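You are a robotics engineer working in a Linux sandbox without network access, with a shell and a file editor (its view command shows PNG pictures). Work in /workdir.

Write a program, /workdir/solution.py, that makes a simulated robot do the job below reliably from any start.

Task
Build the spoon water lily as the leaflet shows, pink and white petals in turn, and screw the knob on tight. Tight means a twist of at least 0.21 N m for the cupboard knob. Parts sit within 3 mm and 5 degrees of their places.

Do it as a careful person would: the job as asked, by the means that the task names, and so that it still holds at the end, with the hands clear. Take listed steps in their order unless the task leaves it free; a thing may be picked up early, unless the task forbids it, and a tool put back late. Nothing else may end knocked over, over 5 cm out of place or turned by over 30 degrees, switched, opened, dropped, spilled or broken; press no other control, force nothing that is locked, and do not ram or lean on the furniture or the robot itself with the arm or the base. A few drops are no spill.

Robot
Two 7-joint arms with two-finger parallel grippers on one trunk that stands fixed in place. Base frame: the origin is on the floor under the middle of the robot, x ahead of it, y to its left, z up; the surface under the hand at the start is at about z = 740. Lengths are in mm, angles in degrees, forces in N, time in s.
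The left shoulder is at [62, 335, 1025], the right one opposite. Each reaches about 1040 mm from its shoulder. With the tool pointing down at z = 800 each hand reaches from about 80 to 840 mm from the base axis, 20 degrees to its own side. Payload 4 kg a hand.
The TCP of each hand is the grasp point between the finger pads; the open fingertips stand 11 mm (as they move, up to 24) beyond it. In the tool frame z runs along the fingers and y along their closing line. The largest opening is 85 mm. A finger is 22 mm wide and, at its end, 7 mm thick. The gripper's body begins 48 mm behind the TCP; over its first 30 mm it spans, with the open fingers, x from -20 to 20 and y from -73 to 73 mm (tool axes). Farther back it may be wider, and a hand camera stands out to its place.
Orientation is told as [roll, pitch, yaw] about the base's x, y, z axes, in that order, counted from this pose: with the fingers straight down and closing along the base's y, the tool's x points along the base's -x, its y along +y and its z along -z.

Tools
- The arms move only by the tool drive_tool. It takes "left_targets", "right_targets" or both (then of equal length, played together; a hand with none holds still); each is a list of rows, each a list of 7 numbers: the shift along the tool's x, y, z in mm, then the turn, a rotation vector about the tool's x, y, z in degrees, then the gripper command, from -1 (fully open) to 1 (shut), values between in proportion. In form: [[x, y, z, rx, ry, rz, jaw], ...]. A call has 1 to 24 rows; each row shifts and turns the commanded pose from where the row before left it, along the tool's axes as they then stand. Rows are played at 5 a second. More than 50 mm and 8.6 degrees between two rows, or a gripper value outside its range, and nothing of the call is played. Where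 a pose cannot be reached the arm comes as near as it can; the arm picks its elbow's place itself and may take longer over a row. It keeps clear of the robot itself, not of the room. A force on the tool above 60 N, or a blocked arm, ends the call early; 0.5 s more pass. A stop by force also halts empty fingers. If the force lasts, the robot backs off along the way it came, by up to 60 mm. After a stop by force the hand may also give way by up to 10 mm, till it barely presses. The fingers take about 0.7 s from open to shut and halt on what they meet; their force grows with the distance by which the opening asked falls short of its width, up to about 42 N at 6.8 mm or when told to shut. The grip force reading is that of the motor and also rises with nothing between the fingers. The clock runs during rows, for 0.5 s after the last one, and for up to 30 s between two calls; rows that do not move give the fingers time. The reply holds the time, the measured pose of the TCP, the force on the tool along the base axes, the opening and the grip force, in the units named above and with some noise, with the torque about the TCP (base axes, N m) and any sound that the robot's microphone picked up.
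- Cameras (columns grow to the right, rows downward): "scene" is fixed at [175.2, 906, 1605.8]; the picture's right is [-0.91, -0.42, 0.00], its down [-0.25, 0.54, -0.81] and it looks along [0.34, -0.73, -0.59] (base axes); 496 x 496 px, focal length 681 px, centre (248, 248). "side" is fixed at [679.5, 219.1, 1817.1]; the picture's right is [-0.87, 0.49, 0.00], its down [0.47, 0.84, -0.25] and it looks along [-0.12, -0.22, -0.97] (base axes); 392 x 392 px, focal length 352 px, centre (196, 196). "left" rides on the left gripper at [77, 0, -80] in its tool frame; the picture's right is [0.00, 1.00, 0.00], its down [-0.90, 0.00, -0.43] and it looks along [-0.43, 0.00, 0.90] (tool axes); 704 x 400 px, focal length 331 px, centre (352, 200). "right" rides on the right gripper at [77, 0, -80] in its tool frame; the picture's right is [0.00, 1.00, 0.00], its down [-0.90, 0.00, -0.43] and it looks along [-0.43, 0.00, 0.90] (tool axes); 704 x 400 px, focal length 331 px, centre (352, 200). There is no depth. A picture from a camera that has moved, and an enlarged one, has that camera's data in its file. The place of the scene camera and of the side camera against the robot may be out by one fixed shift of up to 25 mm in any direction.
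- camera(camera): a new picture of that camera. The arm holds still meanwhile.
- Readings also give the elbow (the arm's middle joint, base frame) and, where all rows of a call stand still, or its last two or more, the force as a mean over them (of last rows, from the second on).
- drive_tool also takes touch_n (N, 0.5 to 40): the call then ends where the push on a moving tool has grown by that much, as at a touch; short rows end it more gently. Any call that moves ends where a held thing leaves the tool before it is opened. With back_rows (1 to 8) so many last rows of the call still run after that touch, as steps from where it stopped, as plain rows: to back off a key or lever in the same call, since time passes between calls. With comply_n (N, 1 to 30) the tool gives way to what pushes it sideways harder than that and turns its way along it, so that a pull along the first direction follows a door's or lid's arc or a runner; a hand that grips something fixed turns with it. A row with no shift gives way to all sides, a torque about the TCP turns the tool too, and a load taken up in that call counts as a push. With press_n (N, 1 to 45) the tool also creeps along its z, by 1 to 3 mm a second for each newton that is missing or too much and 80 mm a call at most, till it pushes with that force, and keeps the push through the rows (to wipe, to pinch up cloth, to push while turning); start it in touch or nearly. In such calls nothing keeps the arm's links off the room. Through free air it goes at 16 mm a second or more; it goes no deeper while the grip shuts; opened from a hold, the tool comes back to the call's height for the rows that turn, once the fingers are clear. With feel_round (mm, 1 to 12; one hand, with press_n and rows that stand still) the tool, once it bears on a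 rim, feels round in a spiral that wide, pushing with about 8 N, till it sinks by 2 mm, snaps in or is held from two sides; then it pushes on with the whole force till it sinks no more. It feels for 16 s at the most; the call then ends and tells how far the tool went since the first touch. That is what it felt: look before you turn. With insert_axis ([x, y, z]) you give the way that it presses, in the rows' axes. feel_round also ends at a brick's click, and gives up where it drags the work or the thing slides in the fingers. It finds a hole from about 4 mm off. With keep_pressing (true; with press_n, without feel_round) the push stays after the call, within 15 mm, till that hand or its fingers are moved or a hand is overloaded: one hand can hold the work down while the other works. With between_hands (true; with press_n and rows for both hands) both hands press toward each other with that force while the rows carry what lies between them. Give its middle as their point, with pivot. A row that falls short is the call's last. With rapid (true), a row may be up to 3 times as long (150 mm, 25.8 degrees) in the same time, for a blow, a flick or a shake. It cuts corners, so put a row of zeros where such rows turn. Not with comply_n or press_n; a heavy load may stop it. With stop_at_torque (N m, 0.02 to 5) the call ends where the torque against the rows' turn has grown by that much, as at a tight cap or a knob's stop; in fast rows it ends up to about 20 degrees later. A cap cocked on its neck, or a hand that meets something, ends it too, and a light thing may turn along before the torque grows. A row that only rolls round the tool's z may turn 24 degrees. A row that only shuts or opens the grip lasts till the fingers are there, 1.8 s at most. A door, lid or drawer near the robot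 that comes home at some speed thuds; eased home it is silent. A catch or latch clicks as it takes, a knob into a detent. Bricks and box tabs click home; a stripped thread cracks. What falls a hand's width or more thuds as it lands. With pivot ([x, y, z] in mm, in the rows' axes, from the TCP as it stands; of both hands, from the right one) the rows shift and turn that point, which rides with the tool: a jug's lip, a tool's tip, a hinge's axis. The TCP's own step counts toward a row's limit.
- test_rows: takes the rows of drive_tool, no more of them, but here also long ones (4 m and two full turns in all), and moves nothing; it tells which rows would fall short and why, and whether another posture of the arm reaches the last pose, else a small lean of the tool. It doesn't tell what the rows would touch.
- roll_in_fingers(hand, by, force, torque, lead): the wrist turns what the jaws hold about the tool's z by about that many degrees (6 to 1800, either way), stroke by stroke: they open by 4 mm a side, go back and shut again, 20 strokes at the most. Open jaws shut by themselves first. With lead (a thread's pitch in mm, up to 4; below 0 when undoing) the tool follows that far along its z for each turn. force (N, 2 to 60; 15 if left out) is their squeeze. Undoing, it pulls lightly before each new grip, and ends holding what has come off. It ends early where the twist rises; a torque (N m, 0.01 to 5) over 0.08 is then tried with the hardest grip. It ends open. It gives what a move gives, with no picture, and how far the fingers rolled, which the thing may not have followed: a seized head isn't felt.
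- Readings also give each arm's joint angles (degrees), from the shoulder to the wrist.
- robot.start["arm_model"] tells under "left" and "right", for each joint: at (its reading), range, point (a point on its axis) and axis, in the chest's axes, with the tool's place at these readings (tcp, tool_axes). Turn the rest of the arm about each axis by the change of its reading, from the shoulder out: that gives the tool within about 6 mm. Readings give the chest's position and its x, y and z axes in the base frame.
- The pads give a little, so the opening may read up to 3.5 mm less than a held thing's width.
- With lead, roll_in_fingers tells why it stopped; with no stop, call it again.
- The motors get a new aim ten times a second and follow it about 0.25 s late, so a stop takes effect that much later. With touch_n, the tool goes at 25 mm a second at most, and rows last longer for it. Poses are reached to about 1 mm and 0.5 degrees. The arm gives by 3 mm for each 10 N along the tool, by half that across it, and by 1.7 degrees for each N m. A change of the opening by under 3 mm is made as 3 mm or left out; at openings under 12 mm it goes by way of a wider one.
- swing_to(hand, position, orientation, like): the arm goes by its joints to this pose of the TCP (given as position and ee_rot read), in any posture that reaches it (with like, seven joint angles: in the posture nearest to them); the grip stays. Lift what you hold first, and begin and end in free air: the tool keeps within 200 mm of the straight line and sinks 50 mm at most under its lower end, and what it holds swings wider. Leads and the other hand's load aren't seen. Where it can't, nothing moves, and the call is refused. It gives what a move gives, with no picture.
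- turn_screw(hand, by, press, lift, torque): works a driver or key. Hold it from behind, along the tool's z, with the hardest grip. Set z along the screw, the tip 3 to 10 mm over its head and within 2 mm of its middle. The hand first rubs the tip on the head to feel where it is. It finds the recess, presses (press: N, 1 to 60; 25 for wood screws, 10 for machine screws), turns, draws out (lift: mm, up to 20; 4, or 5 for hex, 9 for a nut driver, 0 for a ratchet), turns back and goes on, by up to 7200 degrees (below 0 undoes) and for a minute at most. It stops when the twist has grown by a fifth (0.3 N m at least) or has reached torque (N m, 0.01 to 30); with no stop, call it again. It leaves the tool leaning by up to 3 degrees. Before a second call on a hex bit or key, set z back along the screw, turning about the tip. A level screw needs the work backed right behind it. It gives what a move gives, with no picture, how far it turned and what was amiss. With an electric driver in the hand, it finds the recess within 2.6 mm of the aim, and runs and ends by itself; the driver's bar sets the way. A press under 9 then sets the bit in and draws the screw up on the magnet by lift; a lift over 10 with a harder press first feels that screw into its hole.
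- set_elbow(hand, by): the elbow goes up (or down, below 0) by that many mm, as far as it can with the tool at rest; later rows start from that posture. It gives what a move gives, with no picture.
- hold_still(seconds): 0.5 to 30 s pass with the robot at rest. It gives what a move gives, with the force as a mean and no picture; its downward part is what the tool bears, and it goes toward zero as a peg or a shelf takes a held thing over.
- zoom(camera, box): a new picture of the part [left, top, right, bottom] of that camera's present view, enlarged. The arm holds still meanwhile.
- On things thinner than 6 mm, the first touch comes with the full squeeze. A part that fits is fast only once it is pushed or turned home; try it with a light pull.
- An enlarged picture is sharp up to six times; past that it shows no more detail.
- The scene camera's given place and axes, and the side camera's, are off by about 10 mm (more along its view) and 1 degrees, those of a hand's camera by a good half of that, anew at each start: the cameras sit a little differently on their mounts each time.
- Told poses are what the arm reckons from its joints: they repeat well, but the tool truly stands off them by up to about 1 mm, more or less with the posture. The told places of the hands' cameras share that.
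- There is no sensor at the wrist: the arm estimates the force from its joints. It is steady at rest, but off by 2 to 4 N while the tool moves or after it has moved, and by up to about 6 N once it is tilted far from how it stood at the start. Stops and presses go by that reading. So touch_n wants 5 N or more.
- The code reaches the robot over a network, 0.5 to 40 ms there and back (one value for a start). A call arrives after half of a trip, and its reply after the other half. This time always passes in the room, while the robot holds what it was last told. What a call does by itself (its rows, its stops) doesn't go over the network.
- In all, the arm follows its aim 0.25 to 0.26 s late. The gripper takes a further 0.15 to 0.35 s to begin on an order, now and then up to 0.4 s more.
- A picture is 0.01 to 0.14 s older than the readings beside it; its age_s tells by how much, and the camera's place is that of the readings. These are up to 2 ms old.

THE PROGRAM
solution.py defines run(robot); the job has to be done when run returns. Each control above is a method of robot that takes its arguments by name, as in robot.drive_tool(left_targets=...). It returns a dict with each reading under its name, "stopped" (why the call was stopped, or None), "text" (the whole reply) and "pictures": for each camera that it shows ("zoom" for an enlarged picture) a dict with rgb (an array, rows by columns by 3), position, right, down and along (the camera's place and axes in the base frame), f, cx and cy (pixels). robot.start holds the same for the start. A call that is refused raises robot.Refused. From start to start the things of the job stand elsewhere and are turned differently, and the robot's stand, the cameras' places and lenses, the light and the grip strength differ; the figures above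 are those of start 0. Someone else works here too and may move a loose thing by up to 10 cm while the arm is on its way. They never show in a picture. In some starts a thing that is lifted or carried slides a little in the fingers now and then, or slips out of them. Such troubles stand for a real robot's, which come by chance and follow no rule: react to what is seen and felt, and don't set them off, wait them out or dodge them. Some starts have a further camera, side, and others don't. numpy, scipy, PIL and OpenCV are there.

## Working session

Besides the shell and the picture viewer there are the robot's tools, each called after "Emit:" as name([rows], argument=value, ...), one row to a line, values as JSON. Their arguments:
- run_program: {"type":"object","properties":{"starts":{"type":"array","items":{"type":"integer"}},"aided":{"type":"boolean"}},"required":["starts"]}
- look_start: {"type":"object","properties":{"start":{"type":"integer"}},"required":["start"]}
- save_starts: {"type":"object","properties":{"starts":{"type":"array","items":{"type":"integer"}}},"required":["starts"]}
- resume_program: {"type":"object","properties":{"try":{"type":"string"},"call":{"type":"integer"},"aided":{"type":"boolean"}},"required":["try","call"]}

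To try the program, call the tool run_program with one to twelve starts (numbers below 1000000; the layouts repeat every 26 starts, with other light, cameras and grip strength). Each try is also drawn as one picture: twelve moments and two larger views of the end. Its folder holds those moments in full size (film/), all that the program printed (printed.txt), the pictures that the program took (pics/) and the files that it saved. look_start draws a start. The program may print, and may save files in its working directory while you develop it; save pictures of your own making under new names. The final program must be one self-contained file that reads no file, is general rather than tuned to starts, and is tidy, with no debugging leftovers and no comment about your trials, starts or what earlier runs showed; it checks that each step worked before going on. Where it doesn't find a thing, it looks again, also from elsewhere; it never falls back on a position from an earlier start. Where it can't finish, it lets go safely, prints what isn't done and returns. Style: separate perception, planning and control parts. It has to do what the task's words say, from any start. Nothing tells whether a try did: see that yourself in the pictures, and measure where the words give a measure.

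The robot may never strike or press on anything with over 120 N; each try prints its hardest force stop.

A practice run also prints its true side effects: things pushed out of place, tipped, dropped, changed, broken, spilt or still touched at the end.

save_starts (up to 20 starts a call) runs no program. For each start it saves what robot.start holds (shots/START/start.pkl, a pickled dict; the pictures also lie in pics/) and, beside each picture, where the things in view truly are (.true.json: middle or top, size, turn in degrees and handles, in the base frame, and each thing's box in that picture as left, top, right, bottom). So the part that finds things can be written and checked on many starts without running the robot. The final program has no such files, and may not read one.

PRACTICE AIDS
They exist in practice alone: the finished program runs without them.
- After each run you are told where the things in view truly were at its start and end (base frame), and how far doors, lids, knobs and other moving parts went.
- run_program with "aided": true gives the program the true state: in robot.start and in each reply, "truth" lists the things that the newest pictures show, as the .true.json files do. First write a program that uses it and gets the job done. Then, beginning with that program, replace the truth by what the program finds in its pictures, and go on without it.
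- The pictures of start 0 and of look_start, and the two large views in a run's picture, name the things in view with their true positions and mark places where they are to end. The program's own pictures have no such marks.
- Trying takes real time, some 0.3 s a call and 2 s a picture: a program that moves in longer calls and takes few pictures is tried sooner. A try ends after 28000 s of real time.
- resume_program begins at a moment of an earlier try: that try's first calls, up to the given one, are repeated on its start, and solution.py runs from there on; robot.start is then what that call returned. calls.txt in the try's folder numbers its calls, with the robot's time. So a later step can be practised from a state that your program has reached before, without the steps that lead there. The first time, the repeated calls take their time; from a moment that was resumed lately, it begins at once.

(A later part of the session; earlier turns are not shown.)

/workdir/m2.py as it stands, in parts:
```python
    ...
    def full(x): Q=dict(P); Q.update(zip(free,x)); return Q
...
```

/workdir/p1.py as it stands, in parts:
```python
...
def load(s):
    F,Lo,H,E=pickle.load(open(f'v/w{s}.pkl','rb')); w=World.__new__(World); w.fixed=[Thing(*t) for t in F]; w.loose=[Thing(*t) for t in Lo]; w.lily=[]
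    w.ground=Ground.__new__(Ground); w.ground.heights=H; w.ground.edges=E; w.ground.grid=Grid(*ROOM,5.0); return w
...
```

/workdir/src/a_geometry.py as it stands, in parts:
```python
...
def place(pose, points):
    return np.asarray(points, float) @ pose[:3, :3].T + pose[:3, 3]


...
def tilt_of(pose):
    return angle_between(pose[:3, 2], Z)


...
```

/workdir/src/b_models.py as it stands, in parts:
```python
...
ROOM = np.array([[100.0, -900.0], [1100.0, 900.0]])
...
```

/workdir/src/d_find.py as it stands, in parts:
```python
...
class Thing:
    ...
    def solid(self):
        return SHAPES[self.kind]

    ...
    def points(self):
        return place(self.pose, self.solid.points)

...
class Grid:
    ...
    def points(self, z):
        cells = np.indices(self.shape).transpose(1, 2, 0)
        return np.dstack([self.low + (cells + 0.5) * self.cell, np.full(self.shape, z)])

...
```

```bash
cd /workdir && cat src/d_find.py src/d_world.py
```

```text
# ======================================================================================
# Perception: finding the things on the table
# ======================================================================================

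@dataclass
class Looks:
    """How a kind of thing shows from above and how it may lie."""
    count: int
    contrast: tuple             # the mix of light, red and yellow in which it stands out
    outline: tuple              # length and breadth
    red: tuple                  # its tones against the table's: least and most
    yellow: tuple
    turns: tuple = (0,)         # the turns against its outline that are worth a try
    rests: tuple = ((0, 0),)    # pitch, and height over the table


FOUND = 0.5                     # the least score of a fit that counts as a find
SPOON_WAYS = (0, -20, 20, 180, 160, 200), ((25, 0), (5, 15), (193.5, 0))
LOOKS = {
    "stand": Looks(1, (-0.5, 0, -1), (119, 119), (-0.35, 0.1), (-0.7, -0.08)),
    "long rack": Looks(1, (-0.2, 0, -1), (80, 230), (-0.3, 0.1), (-0.6, -0.05), (0, -4, 4)),
    "short rack": Looks(1, (-0.2, 0, -1), (80, 146), (-0.3, 0.1), (-0.6, -0.05), (0, -4, 4)),
    "tin": Looks(1, (0, -1, 0), (112, 112), (-2.0, -0.25), (-0.6, 0.4), (0, 6, 12)),
    "large hub": Looks(1, (0, 2.5, 1.5), (76, 76), (0.03, 0.45), (-0.1, 0.5), (0, 11, 22, 34)),
    "small hub": Looks(1, (0, 2.5, 1.5), (56, 56), (0.03, 0.45), (-0.1, 0.5), (0, 15, 30, 45)),
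    "disc": Looks(1, (0, 0, 1), (52, 52), (-0.2, 0.25), (0.15, 3.0)),
    "knob": Looks(1, (0, 0.8, 0.6), (32, 32), (0.1, 1.5), (0.1, 3.0), (0, 15, 30)),
    "pink spoon": Looks(4, (0, 1.3, -0.7), (55, 38), (0.12, 1.0), (-0.6, -0.05), *SPOON_WAYS),
    "white spoon": Looks(4, (0.5, 0, -1.6), (55, 38), (-0.25, 0.06), (-0.6, -0.05), *SPOON_WAYS),
    "teaspoon": Looks(6, (0, 0.4, -0.8), (41, 28), (0.0, 0.9), (-1.8, -0.35), *SPOON_WAYS),
}


@dataclass(eq=False)
class Thing:
    kind: str
    pose: np.ndarray
    score: float = 0.0

    @property
    def solid(self):
        return SHAPES[self.kind]

    @property
    def points(self):
        return place(self.pose, self.solid.points)

    @property
    def middle(self):
        return place(self.pose, self.solid.middle)


class Grid:
    """Square cells over the table."""

    def __init__(self, low, high, cell):
        self.low, self.cell = np.array(low, float), cell
        self.shape = tuple(np.ceil((high - self.low) / cell).astype(int))

    def points(self, z):
        cells = np.indices(self.shape).transpose(1, 2, 0)
        return np.dstack([self.low + (cells + 0.5) * self.cell, np.full(self.shape, z)])

    def cells(self, points):
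        return np.clip(((points[..., :2] - self.low) / self.cell).astype(int), 0, np.array(self.shape) - 1)


class TopView:
    """The tones that some views show, redrawn as from straight above."""

    CELL, HEIGHT = 2.0, TABLE + 12

    def __init__(self, views):
        rim = np.vstack([view.at_height(corners(*zip((0, 0), view.size), [0])[:, :2], self.HEIGHT) for view in views])
        low, high = np.clip([rim.min(0)[:2], rim.max(0)[:2]], *ROOM)
        self.points = Grid(low, high + 4 * self.CELL, self.CELL).points(self.HEIGHT)
        total, count = 0.0, 0
        for view in views:
            seen = view.overlooks(self.points)
            total, count = total + (view.tones(self.points) - view.table_tones) * seen[..., None], count + seen
        self.tones = (total / np.maximum(count, 1)[..., None]).astype(np.float32)
        self.seen = cv2.erode((count > 0).astype(np.uint8), np.ones((5, 5), np.uint8))

    def match(self, contrast, line, angles, blur):
        """The best places and turns for a line that has more of the contrast on its left."""
        blur /= self.CELL
        slopes = np.stack(np.gradient(cv2.GaussianBlur(self.tones @ np.float32(contrast), (0, 0), blur)))
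        slopes *= self.seen / np.sqrt((slopes ** 2).sum(0) + (0.035 / blur) ** 2)
        responses = []
        for angle in angles:
            turned = place(turn(Z, angle), line) / self.CELL
            spots, index = along_segments(turned[:-1], turned[1:], 0.5)
            inward = np.cross(Z, unit(np.diff(turned, axis=0)))[index] / len(index)
            reach = int(np.abs(spots).max()) + 2
            kernels = np.zeros((2 * reach + 1, 2 * reach + 1, 3), np.float32)
            np.add.at(kernels, tuple((spots[:, :2].round().astype(int) + reach).T), inward)
            responses.append(sum(cv2.filter2D(slopes[k], -1, kernels[..., k], borderType=cv2.BORDER_CONSTANT)
                                 for k in (0, 1)))
        best, which = np.max(responses, axis=0), np.argmax(responses, axis=0)
        peaks = np.argwhere((best == cv2.dilate(best, np.ones((21, 21), np.uint8))) & (best > 0.4))
        peaks = sorted(map(tuple, peaks), key=lambda cell: -best[cell])
        return [(self.points[cell], angles[which[cell]]) for cell in peaks]

    def spot(self, kind):
        looks = LOOKS[kind]
        if "rack" in kind:
            line, angles = corners([-1, 1], [-1, 1], [0])[[0, 2, 3, 1, 0]], range(0, 180, 5)
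        else:
            line, angles = ring(1, 0)[[*range(32), 0]], range(0, 180, 15 if "spoon" in kind else 180)
        return self.match(looks.contrast, line * [*looks.outline, 0] / 2, angles, min(looks.outline) / 18)


def centre_of(kind):
    """The point of a thing that lies in the middle of its outline."""
    solid = SHAPES[kind]
    return solid.bowl[:3, 3] if isinstance(solid, Spoon) else solid.middle * [1, 1, 0] + 12 * Z


def lying_poses(kind, view, point, angle):
    """The ways in which a thing may lie so that the view shows it at that point."""
    looks, solid = LOOKS[kind], SHAPES[kind]
    poses = []
    for (pitch, height), extra in itertools.product(looks.rests, looks.turns):
        pose = turn(Z, angle + extra) @ turn(Y, pitch)
        pose = shift(0, 0, TABLE + height - place(pose, solid.points)[:, 2].min()) @ pose
        centre = place(pose, centre_of(kind))
        poses.append(shift(view.at_height(view.project(point), centre[2]) - centre) @ pose)
    return poses


def has_colour(kind, pose, view):
    looks = LOOKS[kind]
    inside = ring(1, 0, 16) * [*looks.outline, 0] * 0.3 + centre_of(kind)
    _, red, yellow = np.median(view.tones(place(pose, inside)[None])[0], axis=0) - view.table_tones
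    return looks.red[0] < red < looks.red[1] and looks.yellow[0] < yellow < looks.yellow[1]


def as_obstacles(things):
    return [(thing.solid, thing.pose) for thing in things]


def height_over_table(kind, pose):
    return place(pose, SHAPES[kind].points)[:, 2].min() - TABLE


def fit_lying(kind, guesses, views, blurs, others):
    """The likeliest way in which a loose thing lies: not in the table, and rather upright than not."""
    def doubt(pose):
        return 0.005 * max(-3 - height_over_table(kind, pose), 0) + 0.04 * (tilt_of(pose) > 90)

    slack = [4, 4, 4, 5, 6, 8] if "spoon" in kind else [8, 8, 1.5, 1, 1, 8]
    blurs = (SHAPES[kind].radius / 11, *blurs)
    fit = best_fit(SHAPES[kind], guesses, views, slack, blurs, as_obstacles(others), doubt=doubt)
    return Thing(kind, fit.pose, fit.score)


def stands_in_line(thing, point, view):
    back = inverse(thing.pose)
    return thing.solid.hides(place(back, [point - 30 * unit(view.eye - point)]), place(back, view.eye))[0]


def sightings(view, kinds, known):
    """Loose things of these kinds in a view, other than the known things."""
    top, found = TopView([view]), []
    for kind in kinds:
        covers = [thing for thing in known if "rack" not in thing.kind or "rack" in kind]
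        spots = ((point, angle) for point, angle in top.spot(kind)
                 if not any(stands_in_line(thing, point, view) for thing in covers))
        guesses = (lying_poses(kind, view, *spot) for spot in spots)
        likely = (poses for poses in guesses if has_colour(kind, poses[0], view))
        found += [fit_lying(kind, poses, [view], (2, 1.2, 0.8, 0.5), covers)
                  for poses in itertools.islice(likely, LOOKS[kind].count + 1)]
    return [(thing, view) for thing in found if thing.score > FOUND]


def same_place(a, b):
    """Whether two sightings must be of one thing."""
    if ("rack" in a.kind) != ("rack" in b.kind):
        return False
    gap = np.linalg.norm((place(a.pose, centre_of(a.kind)) - place(b.pose, centre_of(b.kind)))[:2])
    return gap < 0.35 * (LOOKS[a.kind].outline[1] + LOOKS[b.kind].outline[1])


def merged(found, views, known):
    """The best sightings, as many of each kind as are still missing, fitted to all views at once."""
    chosen = []
    for thing, view in sorted(found, key=lambda sighting: -sighting[0].score):
        have = known + [other for other, _ in chosen]
        if (sum(other.kind == thing.kind for other in have) < LOOKS[thing.kind].count
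                and not any(same_place(thing, other) for other, _ in chosen)):
            chosen.append((thing, view))
    things = []
    for thing, view in chosen:
        guesses = lying_poses(thing.kind, view, place(thing.pose, centre_of(thing.kind)), heading(thing.pose[:, 0]))
        fitted = fit_lying(thing.kind, guesses + [thing.pose], [view for view in views if view.frames(thing.points).any()],
                           (2.5, 1.5, 1), known + [other for other, _ in chosen if other is not thing])
        things.append(Thing(thing.kind, fitted.pose, thing.score))
    return things


def find_leaflet(views):
    edge = np.array([[0.0, 210, 0], [0, -210, 0]])
    guesses = [shift(*point[:2], TABLE) @ turn(Z, angle) @ shift(0, aside, 0)
               for point, angle in TopView(views).match((0, 0, -1), edge, range(-40, 41, 2), 3)[:8]
               for aside in (-30, 0, 30)]
    fit = guesses and best_fit(SHAPES["leaflet"], guesses, views, [15, 30, 3, 0.5, 2, 4], (10, 5, 3, 2))
    return [Thing("leaflet", fit.pose, fit.score)] if fit and fit.score > FOUND else []


def largest_patch(mask):
    _, labels, stats, _ = cv2.connectedComponentsWithStats(mask.astype(np.uint8))
    return labels == 1 + stats[1:, cv2.CC_STAT_AREA].argmax()


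def opened(mask, size):
    return cv2.morphologyEx(mask.astype(np.uint8), cv2.MORPH_OPEN, np.ones((size, size), np.uint8)) > 0


class Ground:
    """The bare table, and how high walls and unknown things may stand on it."""

    TALLEST, WALL = 200, 1000

    def __init__(self, views, things):
        self.grid = Grid(*ROOM, 5.0)
        points = self.grid.points(TABLE)
        bare = largest_patch(opened(self.seen_bare(views, points), 3))
        self.edges = ConvexHull(points[bare][:, :2]).equations
        beyond = self.beyond_edges(points)
        doubtful = ~bare & (beyond.max(2) < -15)
        doubtful[doubtful] = np.any([view.shows(points[doubtful], as_obstacles(things), 8.0) for view in views], axis=0)
        unknown = opened(doubtful, 3)
        self.heights = np.zeros(self.grid.shape, np.float32)
        for height in range(10, self.TALLEST + 1, 10):
            self.heights[unknown] = height
            unknown &= ~self.seen_bare(views, points + height * Z)
        self.heights[(beyond[..., self.edges[:, 2] < -450] > 0).any(2)] = self.WALL

    def beyond_edges(self, points):
        return points[..., :2] @ self.edges[:, :2].T + self.edges[:, 2]

    def well_inside(self, points):
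        return self.beyond_edges(points).max(-1) < -130

    @staticmethod
    def seen_bare(views, points):
        """Whether in some view the line of sight through each point ends on the table."""
        bare = np.zeros(points.shape[:2], bool)
        for view in views:
            light, red, yellow = (view.tones(points) - view.table_tones).transpose(2, 0, 1)
            wooden = (np.abs(red) < 0.1) & (-0.12 < yellow) & (yellow < 0.22) & (light > -1.2)
            bare |= view.overlooks(points) & wooden
        return bare


# ======================================================================================
# Perception: what is known of the table
# ======================================================================================

class World:
    """The loose things, the lily as far as it is built, and what else stands in the way."""

    def __init__(self, views):
        self.fixed = find_leaflet(views)
        found = [sighting for view in views for sighting in sightings(view, LOOKS, self.fixed)]
        self.loose, self.lily = merged(found, views, self.fixed), []
        self.ground = Ground(views, self.things)

    @property
    def things(self):
        return self.fixed + self.loose + self.lily

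    def others(self, *things):
        return [thing for thing in self.things if thing not in things]

    def lying(self, *kinds):
        return [thing for thing in self.loose if thing.kind in kinds]

    def built(self, *kinds):
        return [thing for thing in self.lily if thing.kind in kinds]
```

```bash
cd /workdir && cat src/e_arm.py src/f_plan.py
```

```text
# ======================================================================================
# Planning: the arms' postures
# ======================================================================================

class Arm:
    """The kinematics of one arm, for many postures at once."""

    ELBOW_TWISTS = (0.0, -15.0, 15.0, -30.0, 30.0, -50.0, 50.0)
    MARGINS = np.array([8.0, 8.0, 8.0, 5.0, 8.0, 4.0, 5.0])
    LEAST_ELBOW_BEND, LEAST_WRIST_BEND = 20.0, 12.0

    def __init__(self, start, hand):
        model = start["arm_model"][hand]
        chest = frame(np.array(start["chest axes"]).T, start["chest position"])
        self.points, self.axes = place(chest, model["point"]), unit(np.array(model["axis"]) @ chest[:3, :3].T)
        self.tool = chest @ frame(np.array(model["tool_axes"]).T, model["tcp"])
        tool, points, axes, _ = self.forward(-np.array([model["at"]]))
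        self.tool, self.points, self.axes = tool[0], points[0], axes[0]
        self.low, self.high = np.array(model["range"]).T + [self.MARGINS, -self.MARGINS]
        self.low[3], self.low[5] = self.LEAST_ELBOW_BEND, self.LEAST_WRIST_BEND
        self.shoulder = self.points[1]
        self.wrist = place(inverse(self.tool), self.points[5])
        self.links = np.linalg.norm(self.points[[3, 5]] - self.points[[1, 3]], axis=1)

    def forward(self, postures, joints=7):
        """Tool poses, the joints' points and axes, and the turn that the first joints make."""
        moved = np.tile(np.eye(4), (len(postures), 1, 1))
        points, axes = [], []
        for point, axis, angles in list(zip(self.points, self.axes, np.radians(postures).T))[:joints]:
            points.append(moved[:, :3, :3] @ point + moved[:, :3, 3])
            axes.append(moved[:, :3, :3] @ axis)
            cross = np.cross(np.eye(3), axis)
            angles = angles[:, None, None]
            moved[:, :3, :3] = moved[:, :3, :3] @ (np.eye(3) + np.sin(angles) * cross
                                                   + (1 - np.cos(angles)) * cross @ cross)
            moved[:, :3, 3] = points[-1] - moved[:, :3, :3] @ point
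        return moved @ self.tool, np.stack(points, 1), np.stack(axes, 1), moved

    def solve(self, poses, twists):
        """Elbow-up postures for the poses with the third joint given; NaN where there is none."""
        wrists = poses[:, :3, :3] @ self.wrist + poses[:, :3, 3]
        reach = wrists - self.shoulder
        upper, fore = self.links
        bend = np.arccos(np.clip(((reach ** 2).sum(1) - upper ** 2 - fore ** 2) / (2 * upper * fore), -1, 0.98))
        lean = (np.arctan2(np.hypot(reach[:, 0], reach[:, 1]), reach[:, 2])
                - np.arctan2(fore * np.sin(bend), upper + fore * np.cos(bend)))
        signs = np.sign(self.axes[:, 2])
        postures = np.zeros((len(poses), 7))
        postures[:, [0, 1, 3]] = np.degrees([signs[0] * np.arctan2(reach[:, 1], reach[:, 0]), lean, bend]).T
        postures[:, 2] = twists
        for _ in range(7):
            _, points, axes, moved = self.forward(postures, 4)
            wrist = moved[:, :3, :3] @ self.points[5] + moved[:, :3, 3]
            slopes = np.cross(axes, wrist[:, None] - points)[:, [0, 1, 3]]
            steps = np.linalg.solve(slopes @ slopes.transpose(0, 2, 1) + 25 * np.eye(3),
                                    slopes @ (wrists - wrist)[..., None])[..., 0]
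            postures[:, [0, 1, 3]] += np.degrees(np.clip(steps, -0.4, 0.4))
        rest = moved[:, :3, :3].transpose(0, 2, 1) @ poses[:, :3, :3] @ self.tool[:3, :3].T
        postures[:, 4] = signs[4] * np.degrees(np.arctan2(rest[:, 1, 2], rest[:, 0, 2]))
        postures[:, 5] = np.degrees(np.arccos(np.clip(rest[:, 2, 2], -1, 1)))
        postures[:, 6] = signs[6] * np.degrees(np.arctan2(rest[:, 2, 1], -rest[:, 2, 0]))
        good = (np.linalg.norm(wrists - wrist, axis=1) < 1) & (self.room(postures) > 0).all(1)
        return np.where(good[:, None], postures, np.nan)

    def room(self, postures):
        return np.minimum(postures - self.low, self.high - postures)

    def postures_along(self, paths):
        """For each short path of tool poses, the easiest postures that follow it, and their strain."""
        paths = np.array(paths)
        count, length, twists = len(paths), paths.shape[1], len(self.ELBOW_TWISTS)
        found = self.solve(np.repeat(paths, twists, axis=0).reshape(-1, 4, 4),
                           np.tile(np.repeat(self.ELBOW_TWISTS, length), count)).reshape(count, twists, length, 7)
        strain = (np.maximum(1 - self.room(found) / 15, 0) ** 2).sum(3).max(2) + np.abs(found[:, :, 0, 2]) / 50
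        jumps = np.abs(np.diff(found, axis=2)).max((2, 3), initial=0)
        strain = np.where(jumps < 60, np.nan_to_num(strain, nan=np.inf), np.inf)
        best = strain.argmin(1)
        return found[np.arange(count), best], strain[np.arange(count), best]


# ======================================================================================
# Planning: room for the hand
# ======================================================================================

def surface_points(piece, spacing):
    points = [piece.points]
    for a, b, c in piece.points[ConvexHull(piece.points).simplices]:
        count = int(np.linalg.norm([a - b, b - c, c - a], axis=1).max() / spacing) + 1
        u, v = np.nonzero(np.add.outer(range(count + 1), range(count + 1)) <= count)
        points.append(a + np.outer(u / count, b - a) + np.outer(v / count, c - a))
    points = np.vstack(points)
    return points[np.unique((points / spacing).round(), axis=0, return_index=True)[1]]


@functools.cache
def hand_points(opening, coarse=False):
    """Points all over the hand; they lie closest at the fingertips."""
    points = []
    for piece in fingers_solid(opening).pieces + HAND_BODY.pieces:
        spacing = 20.0 if coarse else np.interp(piece.middle[2], [-200, -40, 0], [10, 6, 2.5])
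        points += [piece.points, surface_points(piece, spacing)]
    return np.vstack(points).astype(np.float32)


MAP = Grid(*ROOM, 1.0)


@functools.lru_cache(maxsize=200)
def relief(thing):
    """The height of a thing over the cells that it covers: a window of the map for each piece."""
    windows = []
    for piece in thing.solid.pieces:
        points = place(thing.pose, piece.points)
        first, last = MAP.cells(points.min(0)), MAP.cells(points.max(0)) + 1
        cells = Grid(MAP.low + first, MAP.low + last, 1.0).points(0.0)
        planes = piece.planes @ inverse(thing.pose)
        upward = np.where(np.abs(planes[:, 2]) < 1e-6, 1e-6, planes[:, 2])
        levels = -(cells @ planes[:, :3].T + planes[:, 3]) / upward
        top, bottom = levels[..., upward > 0].min(2), levels[..., upward < 0].max(2)
        windows.append((tuple(map(slice, first, last)), np.where(top > bottom, top - TABLE, 0)))
    return windows


class Heights:
    """How high things stand over each cell of the table. A hand that is clear of these heights
    can go straight up."""

    TIGHT, FAIR, ROOMY, WIDE = (1, 0.8), (3, 2.0), (7, 4.0), (30, 20.0)  # margins: sideways and upward
    CROWDING = ((ROOMY, 0.0), (FAIR, 0.4), (TIGHT, 1.2))

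    def __init__(self, ground, things):
        self.top = cv2.resize(ground.heights, MAP.shape[::-1], interpolation=cv2.INTER_NEAREST)
        for thing in things:
            for window, heights in relief(thing):
                np.maximum(self.top[window], heights, out=self.top[window])
        self.grown = {}

    def with_margin(self, margin):
        if margin not in self.grown:
            sideways, upward = margin
            shape = cv2.MORPH_ELLIPSE if 1 < sideways < 5 else cv2.MORPH_RECT
            top = cv2.dilate(self.top, cv2.getStructuringElement(shape, (2 * sideways + 1,) * 2))
            self.grown[margin] = TABLE + np.where(top > 0, top + upward, 1.0)
        return self.grown[margin]

    def clears(self, points, margin):
        """Whether all points along the last but one axis are free."""
        cells = MAP.cells(points)
        return (points[..., 2] > self.with_margin(margin)[cells[..., 0], cells[..., 1]]).all(-1)

    def crowding(self, tools, points):
        """For each tool pose: 0 with room to spare, more with less room, and inf with none."""
        costs = []
        for tool in np.asarray(tools, np.float32):
            placed = points @ tool[:3, :3].T + tool[:3, 3]
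            costs.append(next((cost for margin, cost in self.CROWDING if self.clears(placed, margin)), np.inf))
        return np.array(costs, float)


# ======================================================================================
# Planning: ways to hold the parts, and their seats
# ======================================================================================

@dataclass(eq=False)
class Grasp:
    tool: np.ndarray            # in the thing's frame
    width: float
    opening: float              # on the way in
    cost: float
    firm: bool = True           # good for building the part in


def pinch(point, width, pitch, past, roll=0.0):
    """Both tool poses that close along y with the fingertips some way past a point."""
    lean = shift(point) @ turn(X, roll) @ turn(Y, pitch)
    return [lean @ turn(Z, side) @ TOOL_DOWN @ shift(0, 0, past - fingertip(width)) for side in (0, 180)]


def spoon_grasps(spoon):
    """By the stem for the slot; only to move a spoon, also askew, by the tang or by the bowl."""
    width, (length, breadth) = spoon.width, spoon.bowl_size
    usual, grasps = 0.85 * width - 1, []
    for along, pitch, roll in itertools.product(usual + np.array([-2, 0, 1.5, 3.5, 6]), range(-60, 61, 5),
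                                                (0, -15, 15, -30, 30)):
        firm = roll == 0 and -30 <= pitch <= 45
        if firm or (along == usual and pitch % 10 == 0):
            cost = abs(pitch - 5) / 50 + abs(along - usual) / 15 + abs(roll) / 12
            grasps += [Grasp(tool, width, width + 11, cost, firm)
                       for tool in pinch(place(spoon.stem, along * X), width, pitch, 3.5, roll)]
    for pitch in range(130, 300, 5):
        grasps += [Grasp(tool, width, width + 11, 0.5, False) for tool in pinch(8 * Z, width, pitch, 4.0)]
    pads = surface_points(Convex(corners([-11, 11], [-width, width], fingertip(width) - np.array([0, 40]))), 2.0)
    grasps = [grasp for grasp in grasps if spoon.pieces[-1].distance(place(grasp.tool, pads)).min() > -0.3]
    for pitch in range(-45, 30, 10):
        grasps += [Grasp(tool, breadth, breadth + 10, 1.5 + abs(pitch + 15) / 30, False)
                   for tool in pinch(place(spoon.bowl, -0.06 * length * X), breadth, pitch, 3.0)]
    return grasps


def round_grasps(width, depth, turns, firm_lean=30):
    """Across a round part, with the lowest corner of the pads at about that depth."""
    grasps = []
    for angle, lean in itertools.product(turns, range(-40, 41, 10)):
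        aside = np.clip(lean / 4, -6, 6)
        point = (depth + (11 - abs(aside)) * abs(np.sin(np.radians(lean)))) * Z
        tool = turn(Z, angle) @ pinch(point, width, lean, 0.0)[0] @ shift(aside, 0, 0)
        grasps.append(Grasp(tool, width, width + 12, abs(lean) / 40, abs(lean) <= firm_lean))
    return grasps


def tin_grasps():
    """By the sloping wall."""
    return [Grasp(turn(Z, angle) @ shift(49.9, 0, 8.3) @ turn(Y, 36.4) @ TOOL_DOWN @ turn(Z, side)
                  @ shift(0, 0, -fingertip(9)), 4.0, 11.0, 0.0) for angle in range(0, 360, 18) for side in (-90, 90)]


@functools.cache
def grasps_of(kind):
    if "spoon" in kind:
        return spoon_grasps(SHAPES[kind])
    around = range(0, 360, 30)
    return {"tin": tin_grasps,
            "large hub": lambda: round_grasps(30, 23, around, 20),
            "small hub": lambda: round_grasps(24, 29, around),
            "disc": lambda: round_grasps(52, 4.5, around, 20),
            "knob": lambda: round_grasps(31, 10, np.arange(22.5, 360, 45), 0),
            "stand": lambda: round_grasps(6, ROD_TOP - 45, around)}[kind]()


@dataclass(eq=False)
class Seat:
    """Where a part is to end; it comes straight down to there from some height."""
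    pose: np.ndarray
    rise: float
    base: Thing = None          # the thing that takes it
    slot: int = None
    cost: float = 0.0


STACK = {"tin": 22.0, "large hub": 24.0, "small hub": 56.0, "disc": 89.7, "knob": 109.0}
SLOT_DEPTHS = {"large hub": 16.0, "small hub": 14.3}


def hub_for(kind):
    return "small hub" if kind == "teaspoon" else "large hub"


def slot_seat(hub, slot):
    return Seat(hub.pose @ hub.solid.slots[slot] @ shift(0, 0, -SLOT_DEPTHS[hub.kind]), 40.0, hub, slot)


def slot_of(spoon, hub):
    return int(np.argmin([np.linalg.norm((hub.pose @ slot - spoon.pose)[:3, 3]) for slot in hub.solid.slots]))


def seats_for(kind, world):
    """The places in the lily that may take a part now."""
    if "spoon" in kind:
        hub, = world.built(hub_for(kind))
        taken = {slot_of(spoon, hub): spoon.kind for spoon in world.lily
                 if "spoon" in spoon.kind and hub_for(spoon.kind) == hub.kind}
        return [slot_seat(hub, slot) for slot in range(len(hub.solid.slots)) if slot not in taken and (
            kind == "teaspoon" or all(((slot - other) % 2 == 0) == (kind == its) for other, its in taken.items()))]
    stand, = world.built("stand")
    first = 0.0
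    if kind == "small hub":
        hub, = world.built("large hub")
        first = heading((hub.pose @ hub.solid.slots[slot_of(world.built("white spoon")[0], hub)])[:, 0])
    return [Seat(shift(stand.pose[:3, 3] + STACK[kind] * Z) @ turn(Z, first + angle), ROD_TOP + 8 - STACK[kind], stand)
            for angle in range(0, 360, 30)]


# ======================================================================================
# Planning: which hand takes which part, and where it puts it
# ======================================================================================

PARKED = {"left": np.array([300.0, 430, 1020]), "right": np.array([300.0, -430, 1020])}


@dataclass
class Pick:
    hand: str
    thing: Thing
    grasp: Grasp
    seats: list                 # where the thing is wanted
    direct: bool                # or else it is first put down somewhere better
    cost: float


class Planner:
    """Costs are small numbers for easy moves, and inf for what can't be done."""

    STEEPEST, DETOUR = 64.0, 6.0

    def __init__(self, world, arms):
        self.world, self.arms = world, arms

    def heights(self, *without):
        return Heights(self.world.ground, self.world.others(*without))

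    def reach(self, hand, paths, heights):
        """Postures along short paths of the tool, and their strain."""
        arm = self.arms[hand]
        postures, strain = arm.postures_along(paths)
        joints = arm.forward(np.nan_to_num(postures[:, -1]))[1]
        links = np.linspace(joints[:, 3], joints[:, 5], 4, axis=1)[:, :, None] + corners([-30, 30], [-30, 30], [-40])
        ends = np.stack([joints[:, 5], np.asarray(paths)[:, -1, :3, 3]], 1)
        other = PARKED["left" if hand == "right" else "right"]
        free = (heights.clears(links.reshape(len(links), -1, 3), Heights.WIDE)
                & (np.linalg.norm((ends - other)[..., :2], axis=2) > 230).all(1))
        return postures, np.where(free, strain, np.inf)

    def descents(self, tools, openings, rise, heights, rolls=(0,), hands=None):
        """The cost, for each hand and tool pose, of coming straight down to it and rolling there."""
        tools, openings = np.asarray(tools), np.broadcast_to(openings, len(tools))
        costs = np.full((len(self.arms), len(tools)), np.inf)
        upright = np.flatnonzero(-tools[:, 2, 2] > np.cos(np.radians(self.STEEPEST)))
        paths = np.stack([shift(0, 0, rise) @ tools @ turn(Z, rolls[0])] + [tools @ turn(Z, roll) for roll in rolls], 1)
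        for row, hand in enumerate(self.arms):
            if len(upright) and hand in (hands or self.arms):
                costs[row, upright] = self.reach(hand, paths[upright], heights)[1]
        for k in np.flatnonzero(np.isfinite(costs).any(0)):
            lean = angle_between(tools[k, :3, 2], -Z)
            costs[:, k] += heights.crowding(paths[k, 1:], hand_points(round(openings[k]))).max() + (lean / 70) ** 4
        return costs

    def pick_costs(self, pose, grasps, heights):
        """By hand and grasp."""
        return (self.descents([pose @ grasp.tool for grasp in grasps], [grasp.opening for grasp in grasps], 35.0, heights)
                + [grasp.cost for grasp in grasps])

    def seat_costs(self, kind, grasps, seats, heights, hands=None):
        """By hand, grasp and seat."""
        tools = [seat.pose @ grasp.tool for grasp in grasps for seat in seats]
        openings = np.repeat([grasp.width for grasp in grasps], len(seats))
        rolls = (-45, 0, 45) if kind == "knob" and seats[0].base else (0,)
        costs = self.descents(tools, openings, seats[0].rise, heights, rolls, hands)
        return costs.reshape(len(self.arms), len(grasps), len(seats)) + [seat.cost for seat in seats]

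    def next_pick(self, kinds, busy):
        """The best part of these kinds to take next, so that the later ones can be placed as well."""
        things = self.world.lying(*kinds)
        grasps = [grasp for grasp in grasps_of(kinds[0]) if grasp.firm]
        allowed = {kind: seats_for(kind, self.world) for kind in kinds}
        seats = list({(seat.slot if seat.slot is not None else seat): seat
                      for kind in kinds for seat in allowed[kind]}.values())
        placing = self.seat_costs(kinds[0], grasps, seats, self.heights())
        change = np.array([0.0 if hand == busy else 0.3 for hand in self.arms])[:, None]
        totals = np.array([(self.pick_costs(thing.pose, grasps, self.heights(thing)) + change)[..., None] + placing
                           for thing in things])
        direct = totals.min((1, 2))
        costs = np.minimum(direct, np.minimum(placing.min((0, 1)), 100) + self.DETOUR)
        pairs = self.assignment(things, seats, allowed, costs)
        for row, column in sorted(pairs, key=lambda pair: costs[pair]):
            if direct[row, column] == costs[row, column]:
                hand, grasp = np.unravel_index(totals[row, ..., column].argmin(), placing.shape[:2])
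                return Pick(list(self.arms)[hand], things[row], grasps[grasp], [seats[column]], True, costs[row, column])
            wanted = [seats[column]] if seats[column].slot is not None else seats
            pick = self.detour(things[row], wanted)
            if pick:
                return pick
        return None

    @staticmethod
    def assignment(things, seats, allowed, costs):
        """Pairs of a part and a seat. Petals of two colours may begin at the even or the odd slots."""
        options = []
        for parity in (0, 1):
            fitting = np.array([[seat.slot is None or (
                seat.slot in [other.slot for other in allowed[thing.kind]]
                and (len(allowed) == 1 or (seat.slot % 2 == parity) == (thing.kind == "pink spoon")))
                for seat in seats] for thing in things])
            table = np.where(fitting, costs, 1e4)
            pairs = list(zip(*linear_sum_assignment(table)))
            options.append((sum(table[pair] for pair in pairs), [pair for pair in pairs if fitting[pair]]))
        return min(options)[1]

    def free_spots(self, radius, heights, count=4):
        """Bare places of the table that both hands reach well."""
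        room = cv2.distanceTransform((heights.top == 0).astype(np.uint8), cv2.DIST_L2, 5)[::10, ::10]
        points = Grid(*ROOM, 10.0).points(TABLE) - [4.5, 4.5, 0]
        merit = np.minimum(room, radius + 60) - 0.2 * np.linalg.norm(points[..., :2] - [480, 0], axis=2)
        merit[(room < radius + 10) | ~self.world.ground.well_inside(points)] = -np.inf
        spots = []
        while len(spots) < count and np.isfinite(merit.max()):
            spots.append(points[np.unravel_index(merit.argmax(), merit.shape)])
            merit[np.linalg.norm(points - spots[-1], axis=2) < 110] = -np.inf
        return spots

    def resting_seats(self, kind, wanted, heights):
        """Ways to put a part down from which a hand can then bring it to a wanted seat."""
        grasps = [grasp for grasp in grasps_of(kind) if grasp.firm]
        placing = self.seat_costs(kind, grasps, wanted, heights).min(2)
        useful = np.unique(np.argsort(placing + [grasp.cost for grasp in grasps], axis=1)[:, :12])
        pitches = (25, 5, 50, 72) if "spoon" in kind else (0,)
        seats = []
        for spot, angle in itertools.product(self.free_spots(SHAPES[kind].radius, heights), range(0, 360, 45)):
            poses = [turn(Z, angle) @ turn(Y, pitch) for pitch in pitches]
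            poses = [shift(*(spot - place(pose, SHAPES[kind].middle))[:2], -height_over_table(kind, pose)) @ pose
                     for pose in poses]
            onward = (self.pick_costs(poses[0], [grasps[k] for k in useful], heights) + placing[:, useful]).min()
            seats += [Seat(pose, 35.0, cost=onward + abs(pitch - pitches[0]) / 20)
                      for pose, pitch in zip(poses, pitches)]
        return seats

    def detour(self, thing, wanted):
        """The best way to take a part that can't be brought to its seat as it lies."""
        grasps, heights = grasps_of(thing.kind), self.heights(thing)
        picking = self.pick_costs(thing.pose, grasps, heights)
        rests = self.resting_seats(thing.kind, wanted, heights) if np.isfinite(picking.min()) else []
        picks = []
        for row, hand in enumerate(self.arms):
            best = [k for k in np.argsort(picking[row]) if np.isfinite(picking[row, k])]
            for first in range(0, len(best) if rests else 0, 10):
                some = best[first:first + 10]
                costs = picking[row, some] + self.seat_costs(thing.kind, [grasps[k] for k in some], rests, heights,
                                                             [hand])[row].min(1)
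                if np.isfinite(costs.min()):
                    picks.append(Pick(hand, thing, grasps[some[costs.argmin()]], wanted, False, costs.min()))
                    break
        return min(picks, key=lambda pick: pick.cost, default=None)
```

```bash
cd /workdir && cat src/g_hand.py p0.py p1.py sv.py dev.py truth.py; cat ex13.py
```

```text
# ======================================================================================
# Control: one hand's moves, grip and camera
# ======================================================================================

class Hand:
    """One arm of the robot, as it last reported itself."""

    def __init__(self, robot, name, readings):
        self.robot, self.name, self.readings = robot, name, readings
        self.arm = Arm(robot.start, name)
        self.mount, self.calibrated = CAMERA_MOUNT, False
        self.jaw = 1 - 2 * min(self.opening / WIDEST, 1)
        self.lens = robot.start["pictures"][name]

    def reading(self, what):
        return self.readings[f"{self.name}_{what}"]

    @property
    def pose(self):
        return pose_from_reading(self.reading("position"), self.reading("ee_rot"))

    @property
    def posture(self):
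        return np.array(self.reading("joint angles"))

    @property
    def opening(self):
        return float(self.reading("width"))

    @property
    def force(self):
        return np.array(self.reading("force"))

    def call(self, control, **arguments):
        reply = getattr(self.robot, control)(**arguments)
        self.readings.update(reply)
        return reply

    def play(self, rows, **options):
        """Plays rows of six numbers with the present grip; returns why they were stopped, if so."""
        rows = [[*map(float, row), self.jaw] for row in rows]
        for first in range(0, len(rows), 24):
            reply = self.call("drive_tool", **{f"{self.name}_targets": rows[first:first + 24]}, **options)
            if reply["stopped"]:
                return reply["stopped"]
        return None

    def line(self, target, pace=30.0, still=0, **options):
        """Moves the tool straight to a pose, by at most pace mm a row, then rests some rows."""
        way = inverse(self.pose) @ target
        count = int(max(np.linalg.norm(way[:3, 3]) / pace, np.linalg.norm(rotation_vector(way)) / 7)) + 1
        stations = [blend(np.eye(4), way, k / count) for k in range(count + 1)]
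        steps = [inverse(a) @ b for a, b in zip(stations, stations[1:])]
        return self.play([[*step[:3, 3], *rotation_vector(step)] for step in steps] + [[0] * 6] * still, **options)

    def settle(self, target, point=(0, 0, 0), tolerance=0.4):
        """Corrects the tool's pose till a point that rides on it is where the target puts it."""
        for _ in range(5):
            miss = np.linalg.norm(place(self.pose, point) - place(target, point))
            if miss < tolerance and np.linalg.norm(rotation_vector(inverse(self.pose) @ target)) < 0.6:
                break
            self.line(blend(self.pose, target, 1.0 if miss > 2 else 0.75), pace=10, still=2)

    def swing(self, target, posture):
        position, orientation = reading_from_pose(target)
        return self.call("swing_to", hand=self.name, position=position, orientation=orientation,
                         like=posture.tolist())["stopped"]

    def rest(self, seconds=0.5):
        self.call("hold_still", seconds=seconds)

    def grip(self, opening):
        self.jaw = float(np.clip(1 - 2 * opening / WIDEST, -1, 1))
        self.play([[0] * 6])

    def view_from(self, picture):
        return View(picture, self.pose, self.mount, fingers_solid(round(self.opening)))

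    def look(self, points=None, margin=6.0):
        """A picture of the hand's camera, enlarged on the given points with a margin in mm."""
        whole = self.view_from(self.lens)
        if points is not None:
            pixels = np.clip(whole.project(points), 0, whole.size)
            span = np.ptp(pixels, axis=0) + 2 * margin * whole.scale_at(np.mean(points, axis=0))
            size = whole.size * max((span / whole.size).max(), 1 / 6)
            if size[0] < 0.9 * whole.size[0]:
                first = np.clip((pixels.min(0) + pixels.max(0) - size) / 2, 0, whole.size - size)
                box = [*first.tolist(), *(first + size).tolist()]
                return self.view_from(self.robot.zoom(camera=self.name, box=box)["pictures"]["zoom"])
        return self.view_from(self.robot.camera(camera=self.name)["pictures"][self.name])
from sv import *
for s in(0,2,4,9,11,21):
    w=World(views(s)); pickle.dump(([(t.kind,t.pose,t.score) for t in w.fixed],[(t.kind,t.pose,t.score) for t in w.loose],w.ground.heights,w.ground.edges),open(f'v/w{s}.pkl','wb'))
from dev import *
import sys,time
def load(s):
    F,Lo,H,E=pickle.load(open(f'v/w{s}.pkl','rb')); w=World.__new__(World); w.fixed=[Thing(*t) for t in F]; w.loose=[Thing(*t) for t in Lo]; w.lily=[]
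    w.ground=Ground.__new__(Ground); w.ground.heights=H; w.ground.edges=E; w.ground.grid=Grid(*ROOM,5.0); return w
def gdesc(p):
    T=p.thing.pose@p.grasp.tool; u=-p.grasp.tool[:3,2]
    return 'pitch %4.0f roll %3.0f w%2.0f lean %2.0f'%(np.degrees(np.arctan2(u[0],u[2])),np.degrees(np.arcsin(u[1])),p.grasp.width,angle_between(T[:3,2],-Z))
def sim(s,verbose=True):
    w=load(s); st=start(s); P=Planner(w,{h:Arm(st,h) for h in('left','right')}); busy='left'
    stand,=w.lying('stand'); w.loose.remove(stand); w.lily.append(stand); out=[]; t0=time.time()
    for kinds in(['tin'],['large hub'],['pink spoon','white spoon'],['small hub'],['teaspoon'],['disc'],['knob']):
        for n in range(24):
            if not w.lying(*kinds): break
            t=time.time(); p=P.next_pick(kinds,busy)
            if p is None: out.append(f'STUCK {kinds} {[t.middle.round() for t in w.lying(*kinds)]}'); print(s,' '.join(out)); return
            if verbose: print(s,p.hand[0],p.thing.kind,p.thing.middle.round(),gdesc(p),'direct' if p.direct else 'RELAY','slot',p.seats[0].slot,'cost %.1f %.1fs'%(p.cost,time.time()-t),flush=True)
            out.append(f"{p.hand[0] if p.direct else p.hand[0].upper()+'*'}{p.cost:.1f}")
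            w.loose.remove(p.thing); busy=p.hand
            if p.direct: w.lily.append(Thing(p.thing.kind,p.seats[0].pose))
            else:
                H=P.heights(); R=P.resting_seats(p.thing.kind,p.seats,H); c=P.seat_costs(p.thing.kind,[p.grasp],R,H)[list(P.arms).index(p.hand),0]; k=c.argmin()
                w.loose.append(Thing(p.thing.kind,R[k-k%4 if 'spoon' in p.thing.kind else k].pose))
                if verbose: print('     to',R[k].pose[:3,3],'tilt %.0f'%tilt_of(R[k].pose))
        else: out.append('LOOP'); break
        out.append('|')
    print(s,' '.join(out),'%.0fs'%(time.time()-t0),flush=True)
if __name__=='__main__':
    if sys.argv[1]=='v': print(len(hand_points(20)),len(hand_points(20,True)),{k:(len(grasps_of(k)),sum(g.firm for g in grasps_of(k))) for k in('pink spoon','teaspoon','tin','disc')})
    for s in sys.argv[2:]: sim(int(s),sys.argv[1]=='v')
from dev import *
from truth import truth
import time
C=pickle.load(open('v/cal.pkl','rb'))
def views(s):
    V=[]
    for l in pickle.load(open(f'runs/021_start{s}/log.pkl','rb')):
        if l[0]=='station':
            p=sharpened(l[2],l[5]); p={'rgb':cv2.resize(p['rgb'],(1408,800),interpolation=cv2.INTER_AREA),**{k:p[k]*2/3 for k in('f','cx','cy')}}
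            V.append(View(p,l[3],C[s,l[1]],fingers_solid(round(l[4]))))
    return V
import glob,pickle
from mont import mont
exec(''.join(open(f).read() for f in sorted(glob.glob('/workdir/src/*.py'))))
np.set_printoptions(precision=2,suppress=True,linewidth=170)
def draw(view,solid,pose,col=(0,255,0),img=None,sp=1.0):
    img=view.rgb[:,:,::-1].copy() if img is None else img
    l,d,o,t=solid.visible_edges(place(inverse(pose),view.eye),sp); P=place(pose,l)
    for u in view.project(P[view.shows(P)]): cv2.circle(img,(int(u[0]*16),int(u[1]*16)),8,col,-1,cv2.LINE_AA,4)
    return img
def start(s): return pickle.load(open(f'/workdir/shots/{s}/start.pkl','rb'))
import json,glob
def truth(s):
    T={}
    for f in glob.glob(f'/workdir/shots/{s}/pics/*.true.json'):
        for t in json.load(open(f))['things']:
            T[(t['name'],tuple(t['centre']))]=t
    return sorted(T.values(),key=lambda t:t['name'])
if __name__=='__main__':
    for s in range(26):
        print('start',s)
        for t in truth(s): print('   ',t['name'],t['centre'],t['size'],t['yaw'],t['tilt'],{k:v for k,v in t.items() if k not in('name','centre','size','yaw','tilt','box','foot_top_z')})
def camera_pose(eye,target,top):
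    along=unit(np.array(target,float)-eye); right=unit(np.cross(-np.array(top,float),along))
    return frame(np.c_[right,np.cross(along,right),along],eye)
def pic(p): return {k:p[k] for k in('rgb','f','cx','cy')}
def station(robot,h,eye,target):
    side=1 if h.name=='left' else -1
    T=camera_pose(eye,target,side*Y)@inverse(CAMERA_MOUNT)
    goto(h,[T],0); robot_pic=robot.camera(camera=h.name)['pictures'][h.name]
    tiles=[pic(robot.zoom(camera=h.name,box=[704*i/3,400*j/3,704*(i+1)/3,400*(j+1)/3])['pictures']['zoom']) for j in range(3) for i in range(3)]
    LOG.append(('station',h.name,pic(robot_pic),h.pose,h.opening,tiles,h.posture))
def run(robot):
    H=hands(robot); R=H['right']; L=H['left']
    try:
        for h in(L,R):
            h.mount=CAMERA_MOUNT; h.grip(60); h.rest(); t=fingertip(60)
            v=h.look(place(h.pose,corners([-11,11],[-37,37],[t-38,t])),12); LOG.append(('fingers',h.name,{'rgb':v.rgb,'f':v.focal,'cx':v.centre[0]+.5,'cy':v.centre[1]+.5},h.pose,h.opening)); h.grip(85)
        station(robot,L,[520,480,1150],[600,530,740])
        for y,dy in((-400,-70),(-220,-20),(-30,0)): station(robot,R,[520,y,1150],[600,y+dy,740])
        goto(R,[shift(330,-430,1020)@turn(Z,-90)@TOOL_DOWN],0)
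        for y,dy in((290,20),(100,0)): station(robot,L,[520,y,1150],[600,y+dy,740])
    finally: save()
```

```bash
cd /workdir && cat exb.py
```

```text
import pickle, time
np.set_printoptions(precision=2,suppress=True,linewidth=170)
CAL={'right':[-3.43,-3.82,-4.2,-0.16,0.6,-0.19],'left':[-6.9,1.24,-5.06,0.44,-0.5,-0.34]}
LOG=[]
def hands(robot):
    if 'arm_model' not in robot.start or 'left' not in robot.start.get('pictures',{}):
        s0=pickle.load(open('/workdir/shots/0/start.pkl','rb')); print('resume keys',[k for k in robot.start if 'left' not in k and 'right' not in k])
        for k in s0: robot.start.setdefault(k,s0[k])
        robot.start['pictures']=s0['pictures']
    rd=dict(robot.start); H={n:Hand(robot,n,rd) for n in('left','right')}
    for n,h in H.items(): c=np.array(CAL[n]); h.mount=CAMERA_MOUNT@shift(c[:3])@turn(c[3:]); h.calibrated=True
    return H
def st(h,tag,stop=None): print(f"{tag:10s} t={h.readings['time_s']} p={h.pose[:3,3]} F={h.force} w={h.opening} g={h.reading('grip_force')}",stop or '',{k:v for k,v in h.readings.items() if 'sound' in k}); [h.readings.pop(k) for k in list(h.readings) if 'sound' in k]
def goto(h,path,high=900):
    top=shift(0,0,max(0,high-path[0][2,3]))@path[0]
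    q,s=h.arm.postures_along([[top]+list(path)]); assert np.isfinite(s[0]),'no posture'
    if h.pose[2,3]<high-5: h.line(shift(0,0,high-h.pose[2,3])@h.pose)
    q0,q1=h.posture,q[0,0]; T0=h.pose
    n=int(max(np.abs(q1-q0).max()/7,np.linalg.norm(top[:3,3]-T0[:3,3])/35))+1
    while True:
        P=h.arm.forward(q0+np.linspace(0,1,n+1)[:,None]*(q1-q0))[0]
        P=[blend(T0@inverse(P[0]),top@inverse(P[-1]),k/n)@p for k,p in enumerate(P)]
        steps=[inverse(a)@b for a,b in zip(P,P[1:])]; rows=np.array([[*s[:3,3],*rotation_vector(s)] for s in steps])
        if np.linalg.norm(rows[:,:3],axis=1).max()<45 and np.linalg.norm(rows[:,3:],axis=1).max()<8.3: break
        n+=1
    stop=h.play(rows)
    h.line(path[0],still=2)
def best(h,paths):
    q,s=h.arm.postures_along(paths); print('strain',s); return int(np.argmin(s))
def see(h,kind,pose,slack,tag='',others=(),blurs=(2,1,.5,.3)):
    S=SHAPES[kind]; v=h.look(place(pose,S.points)); f=fit_solid(S,pose,[v],slack,blurs,others)
    d=inverse(pose)@f.pose; print('see',kind,tag,'moved',d[:3,3],rotation_vector(d),'at',f.pose[:3,3],'tilt %.1f score %.2f'%(tilt_of(f.pose),f.score),f.count)
    LOG.append((tag,kind,{'rgb':v.rgb,'f':v.focal,'cx':v.centre[0]+.5,'cy':v.centre[1]+.5},v.tool,v.mount,h.opening,f.pose)); return f.pose
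def scene_zoom(robot,pt,size,cam='scene'):
    p=pickle.load(open('/workdir/shots/0/start.pkl','rb'))['pictures'][cam]; d=np.array(pt)-p['position']; z=d@p['along']; u=p['cx']+p['f']*d@p['right']/z; v=p['cy']+p['f']*d@p['down']/z; s=p['f']*size/z/2
    robot.zoom(camera=cam,box=[u-s,v-s,u+s,v+s])
def save(): pickle.dump(LOG,open('log.pkl','wb'))
```

View /workdir/start0/pics/000_scene.png

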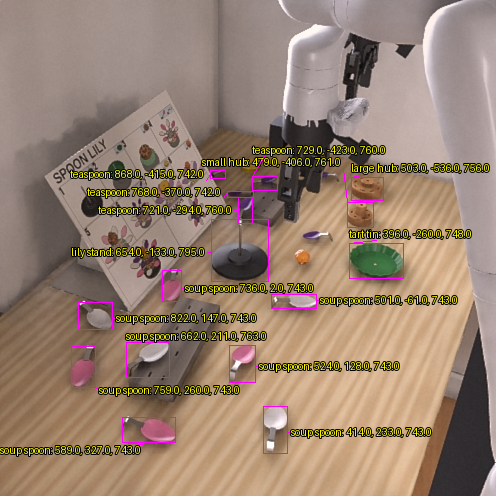

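```bash
cd /workdir && cat > wm.py <<'E'
from p1 import *
COL={'pink spoon':(180,105,255),'white spoon':(255,255,255),'teaspoon':(200,50,120),'tin':(0,160,0),'knob':(0,120,255),'disc':(0,220,220),'stand':(30,30,30),'large hub':(60,110,170),'small hub':(60,110,170)}
def topmap(w,k=1.0,extra=None):
    H=cv2.resize(w.ground.heights,(int(1800*k),int(1000*k)),interpolation=cv2.INTER_NEAREST)
    img=np.full(H.shape+(3,),(140,180,205),np.uint8); img[H>0]=(0,0,160); img[H>500]=(60,60,60)
    def px(p): return ((p[:,[1,0]]-ROOM[0][[1,0]])*k).astype(np.int32)
    for t in sorted(w.things,key=lambda t:t.points[:,2].min()):
        for pc in t.solid.pieces:
            h=cv2.convexHull(px(place(t.pose,pc.points))); cv2.fillConvexPoly(img,h,COL.get(t.kind,(130,130,130)) if pc.tag!='steel' else (200,200,200)); cv2.polylines(img,[h],True,(0,0,0) if tilt_of(t.pose)<90 else (0,0,255),1)
    for p in extra or []: cv2.circle(img,tuple(px(np.array([p]))[0].tolist()),3,(255,0,0),-1)
    return img[::-1,::-1][int(80*k):int(850*k),int(250*k):int(1600*k)]
if __name__=='__main__':
    cv2.imwrite('v/top.png',np.vstack([np.hstack([topmap(load(s),.7) for s in r]) for r in((4,9),(11,21))]))
E
python wm.py
```

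```text
(no output)
```

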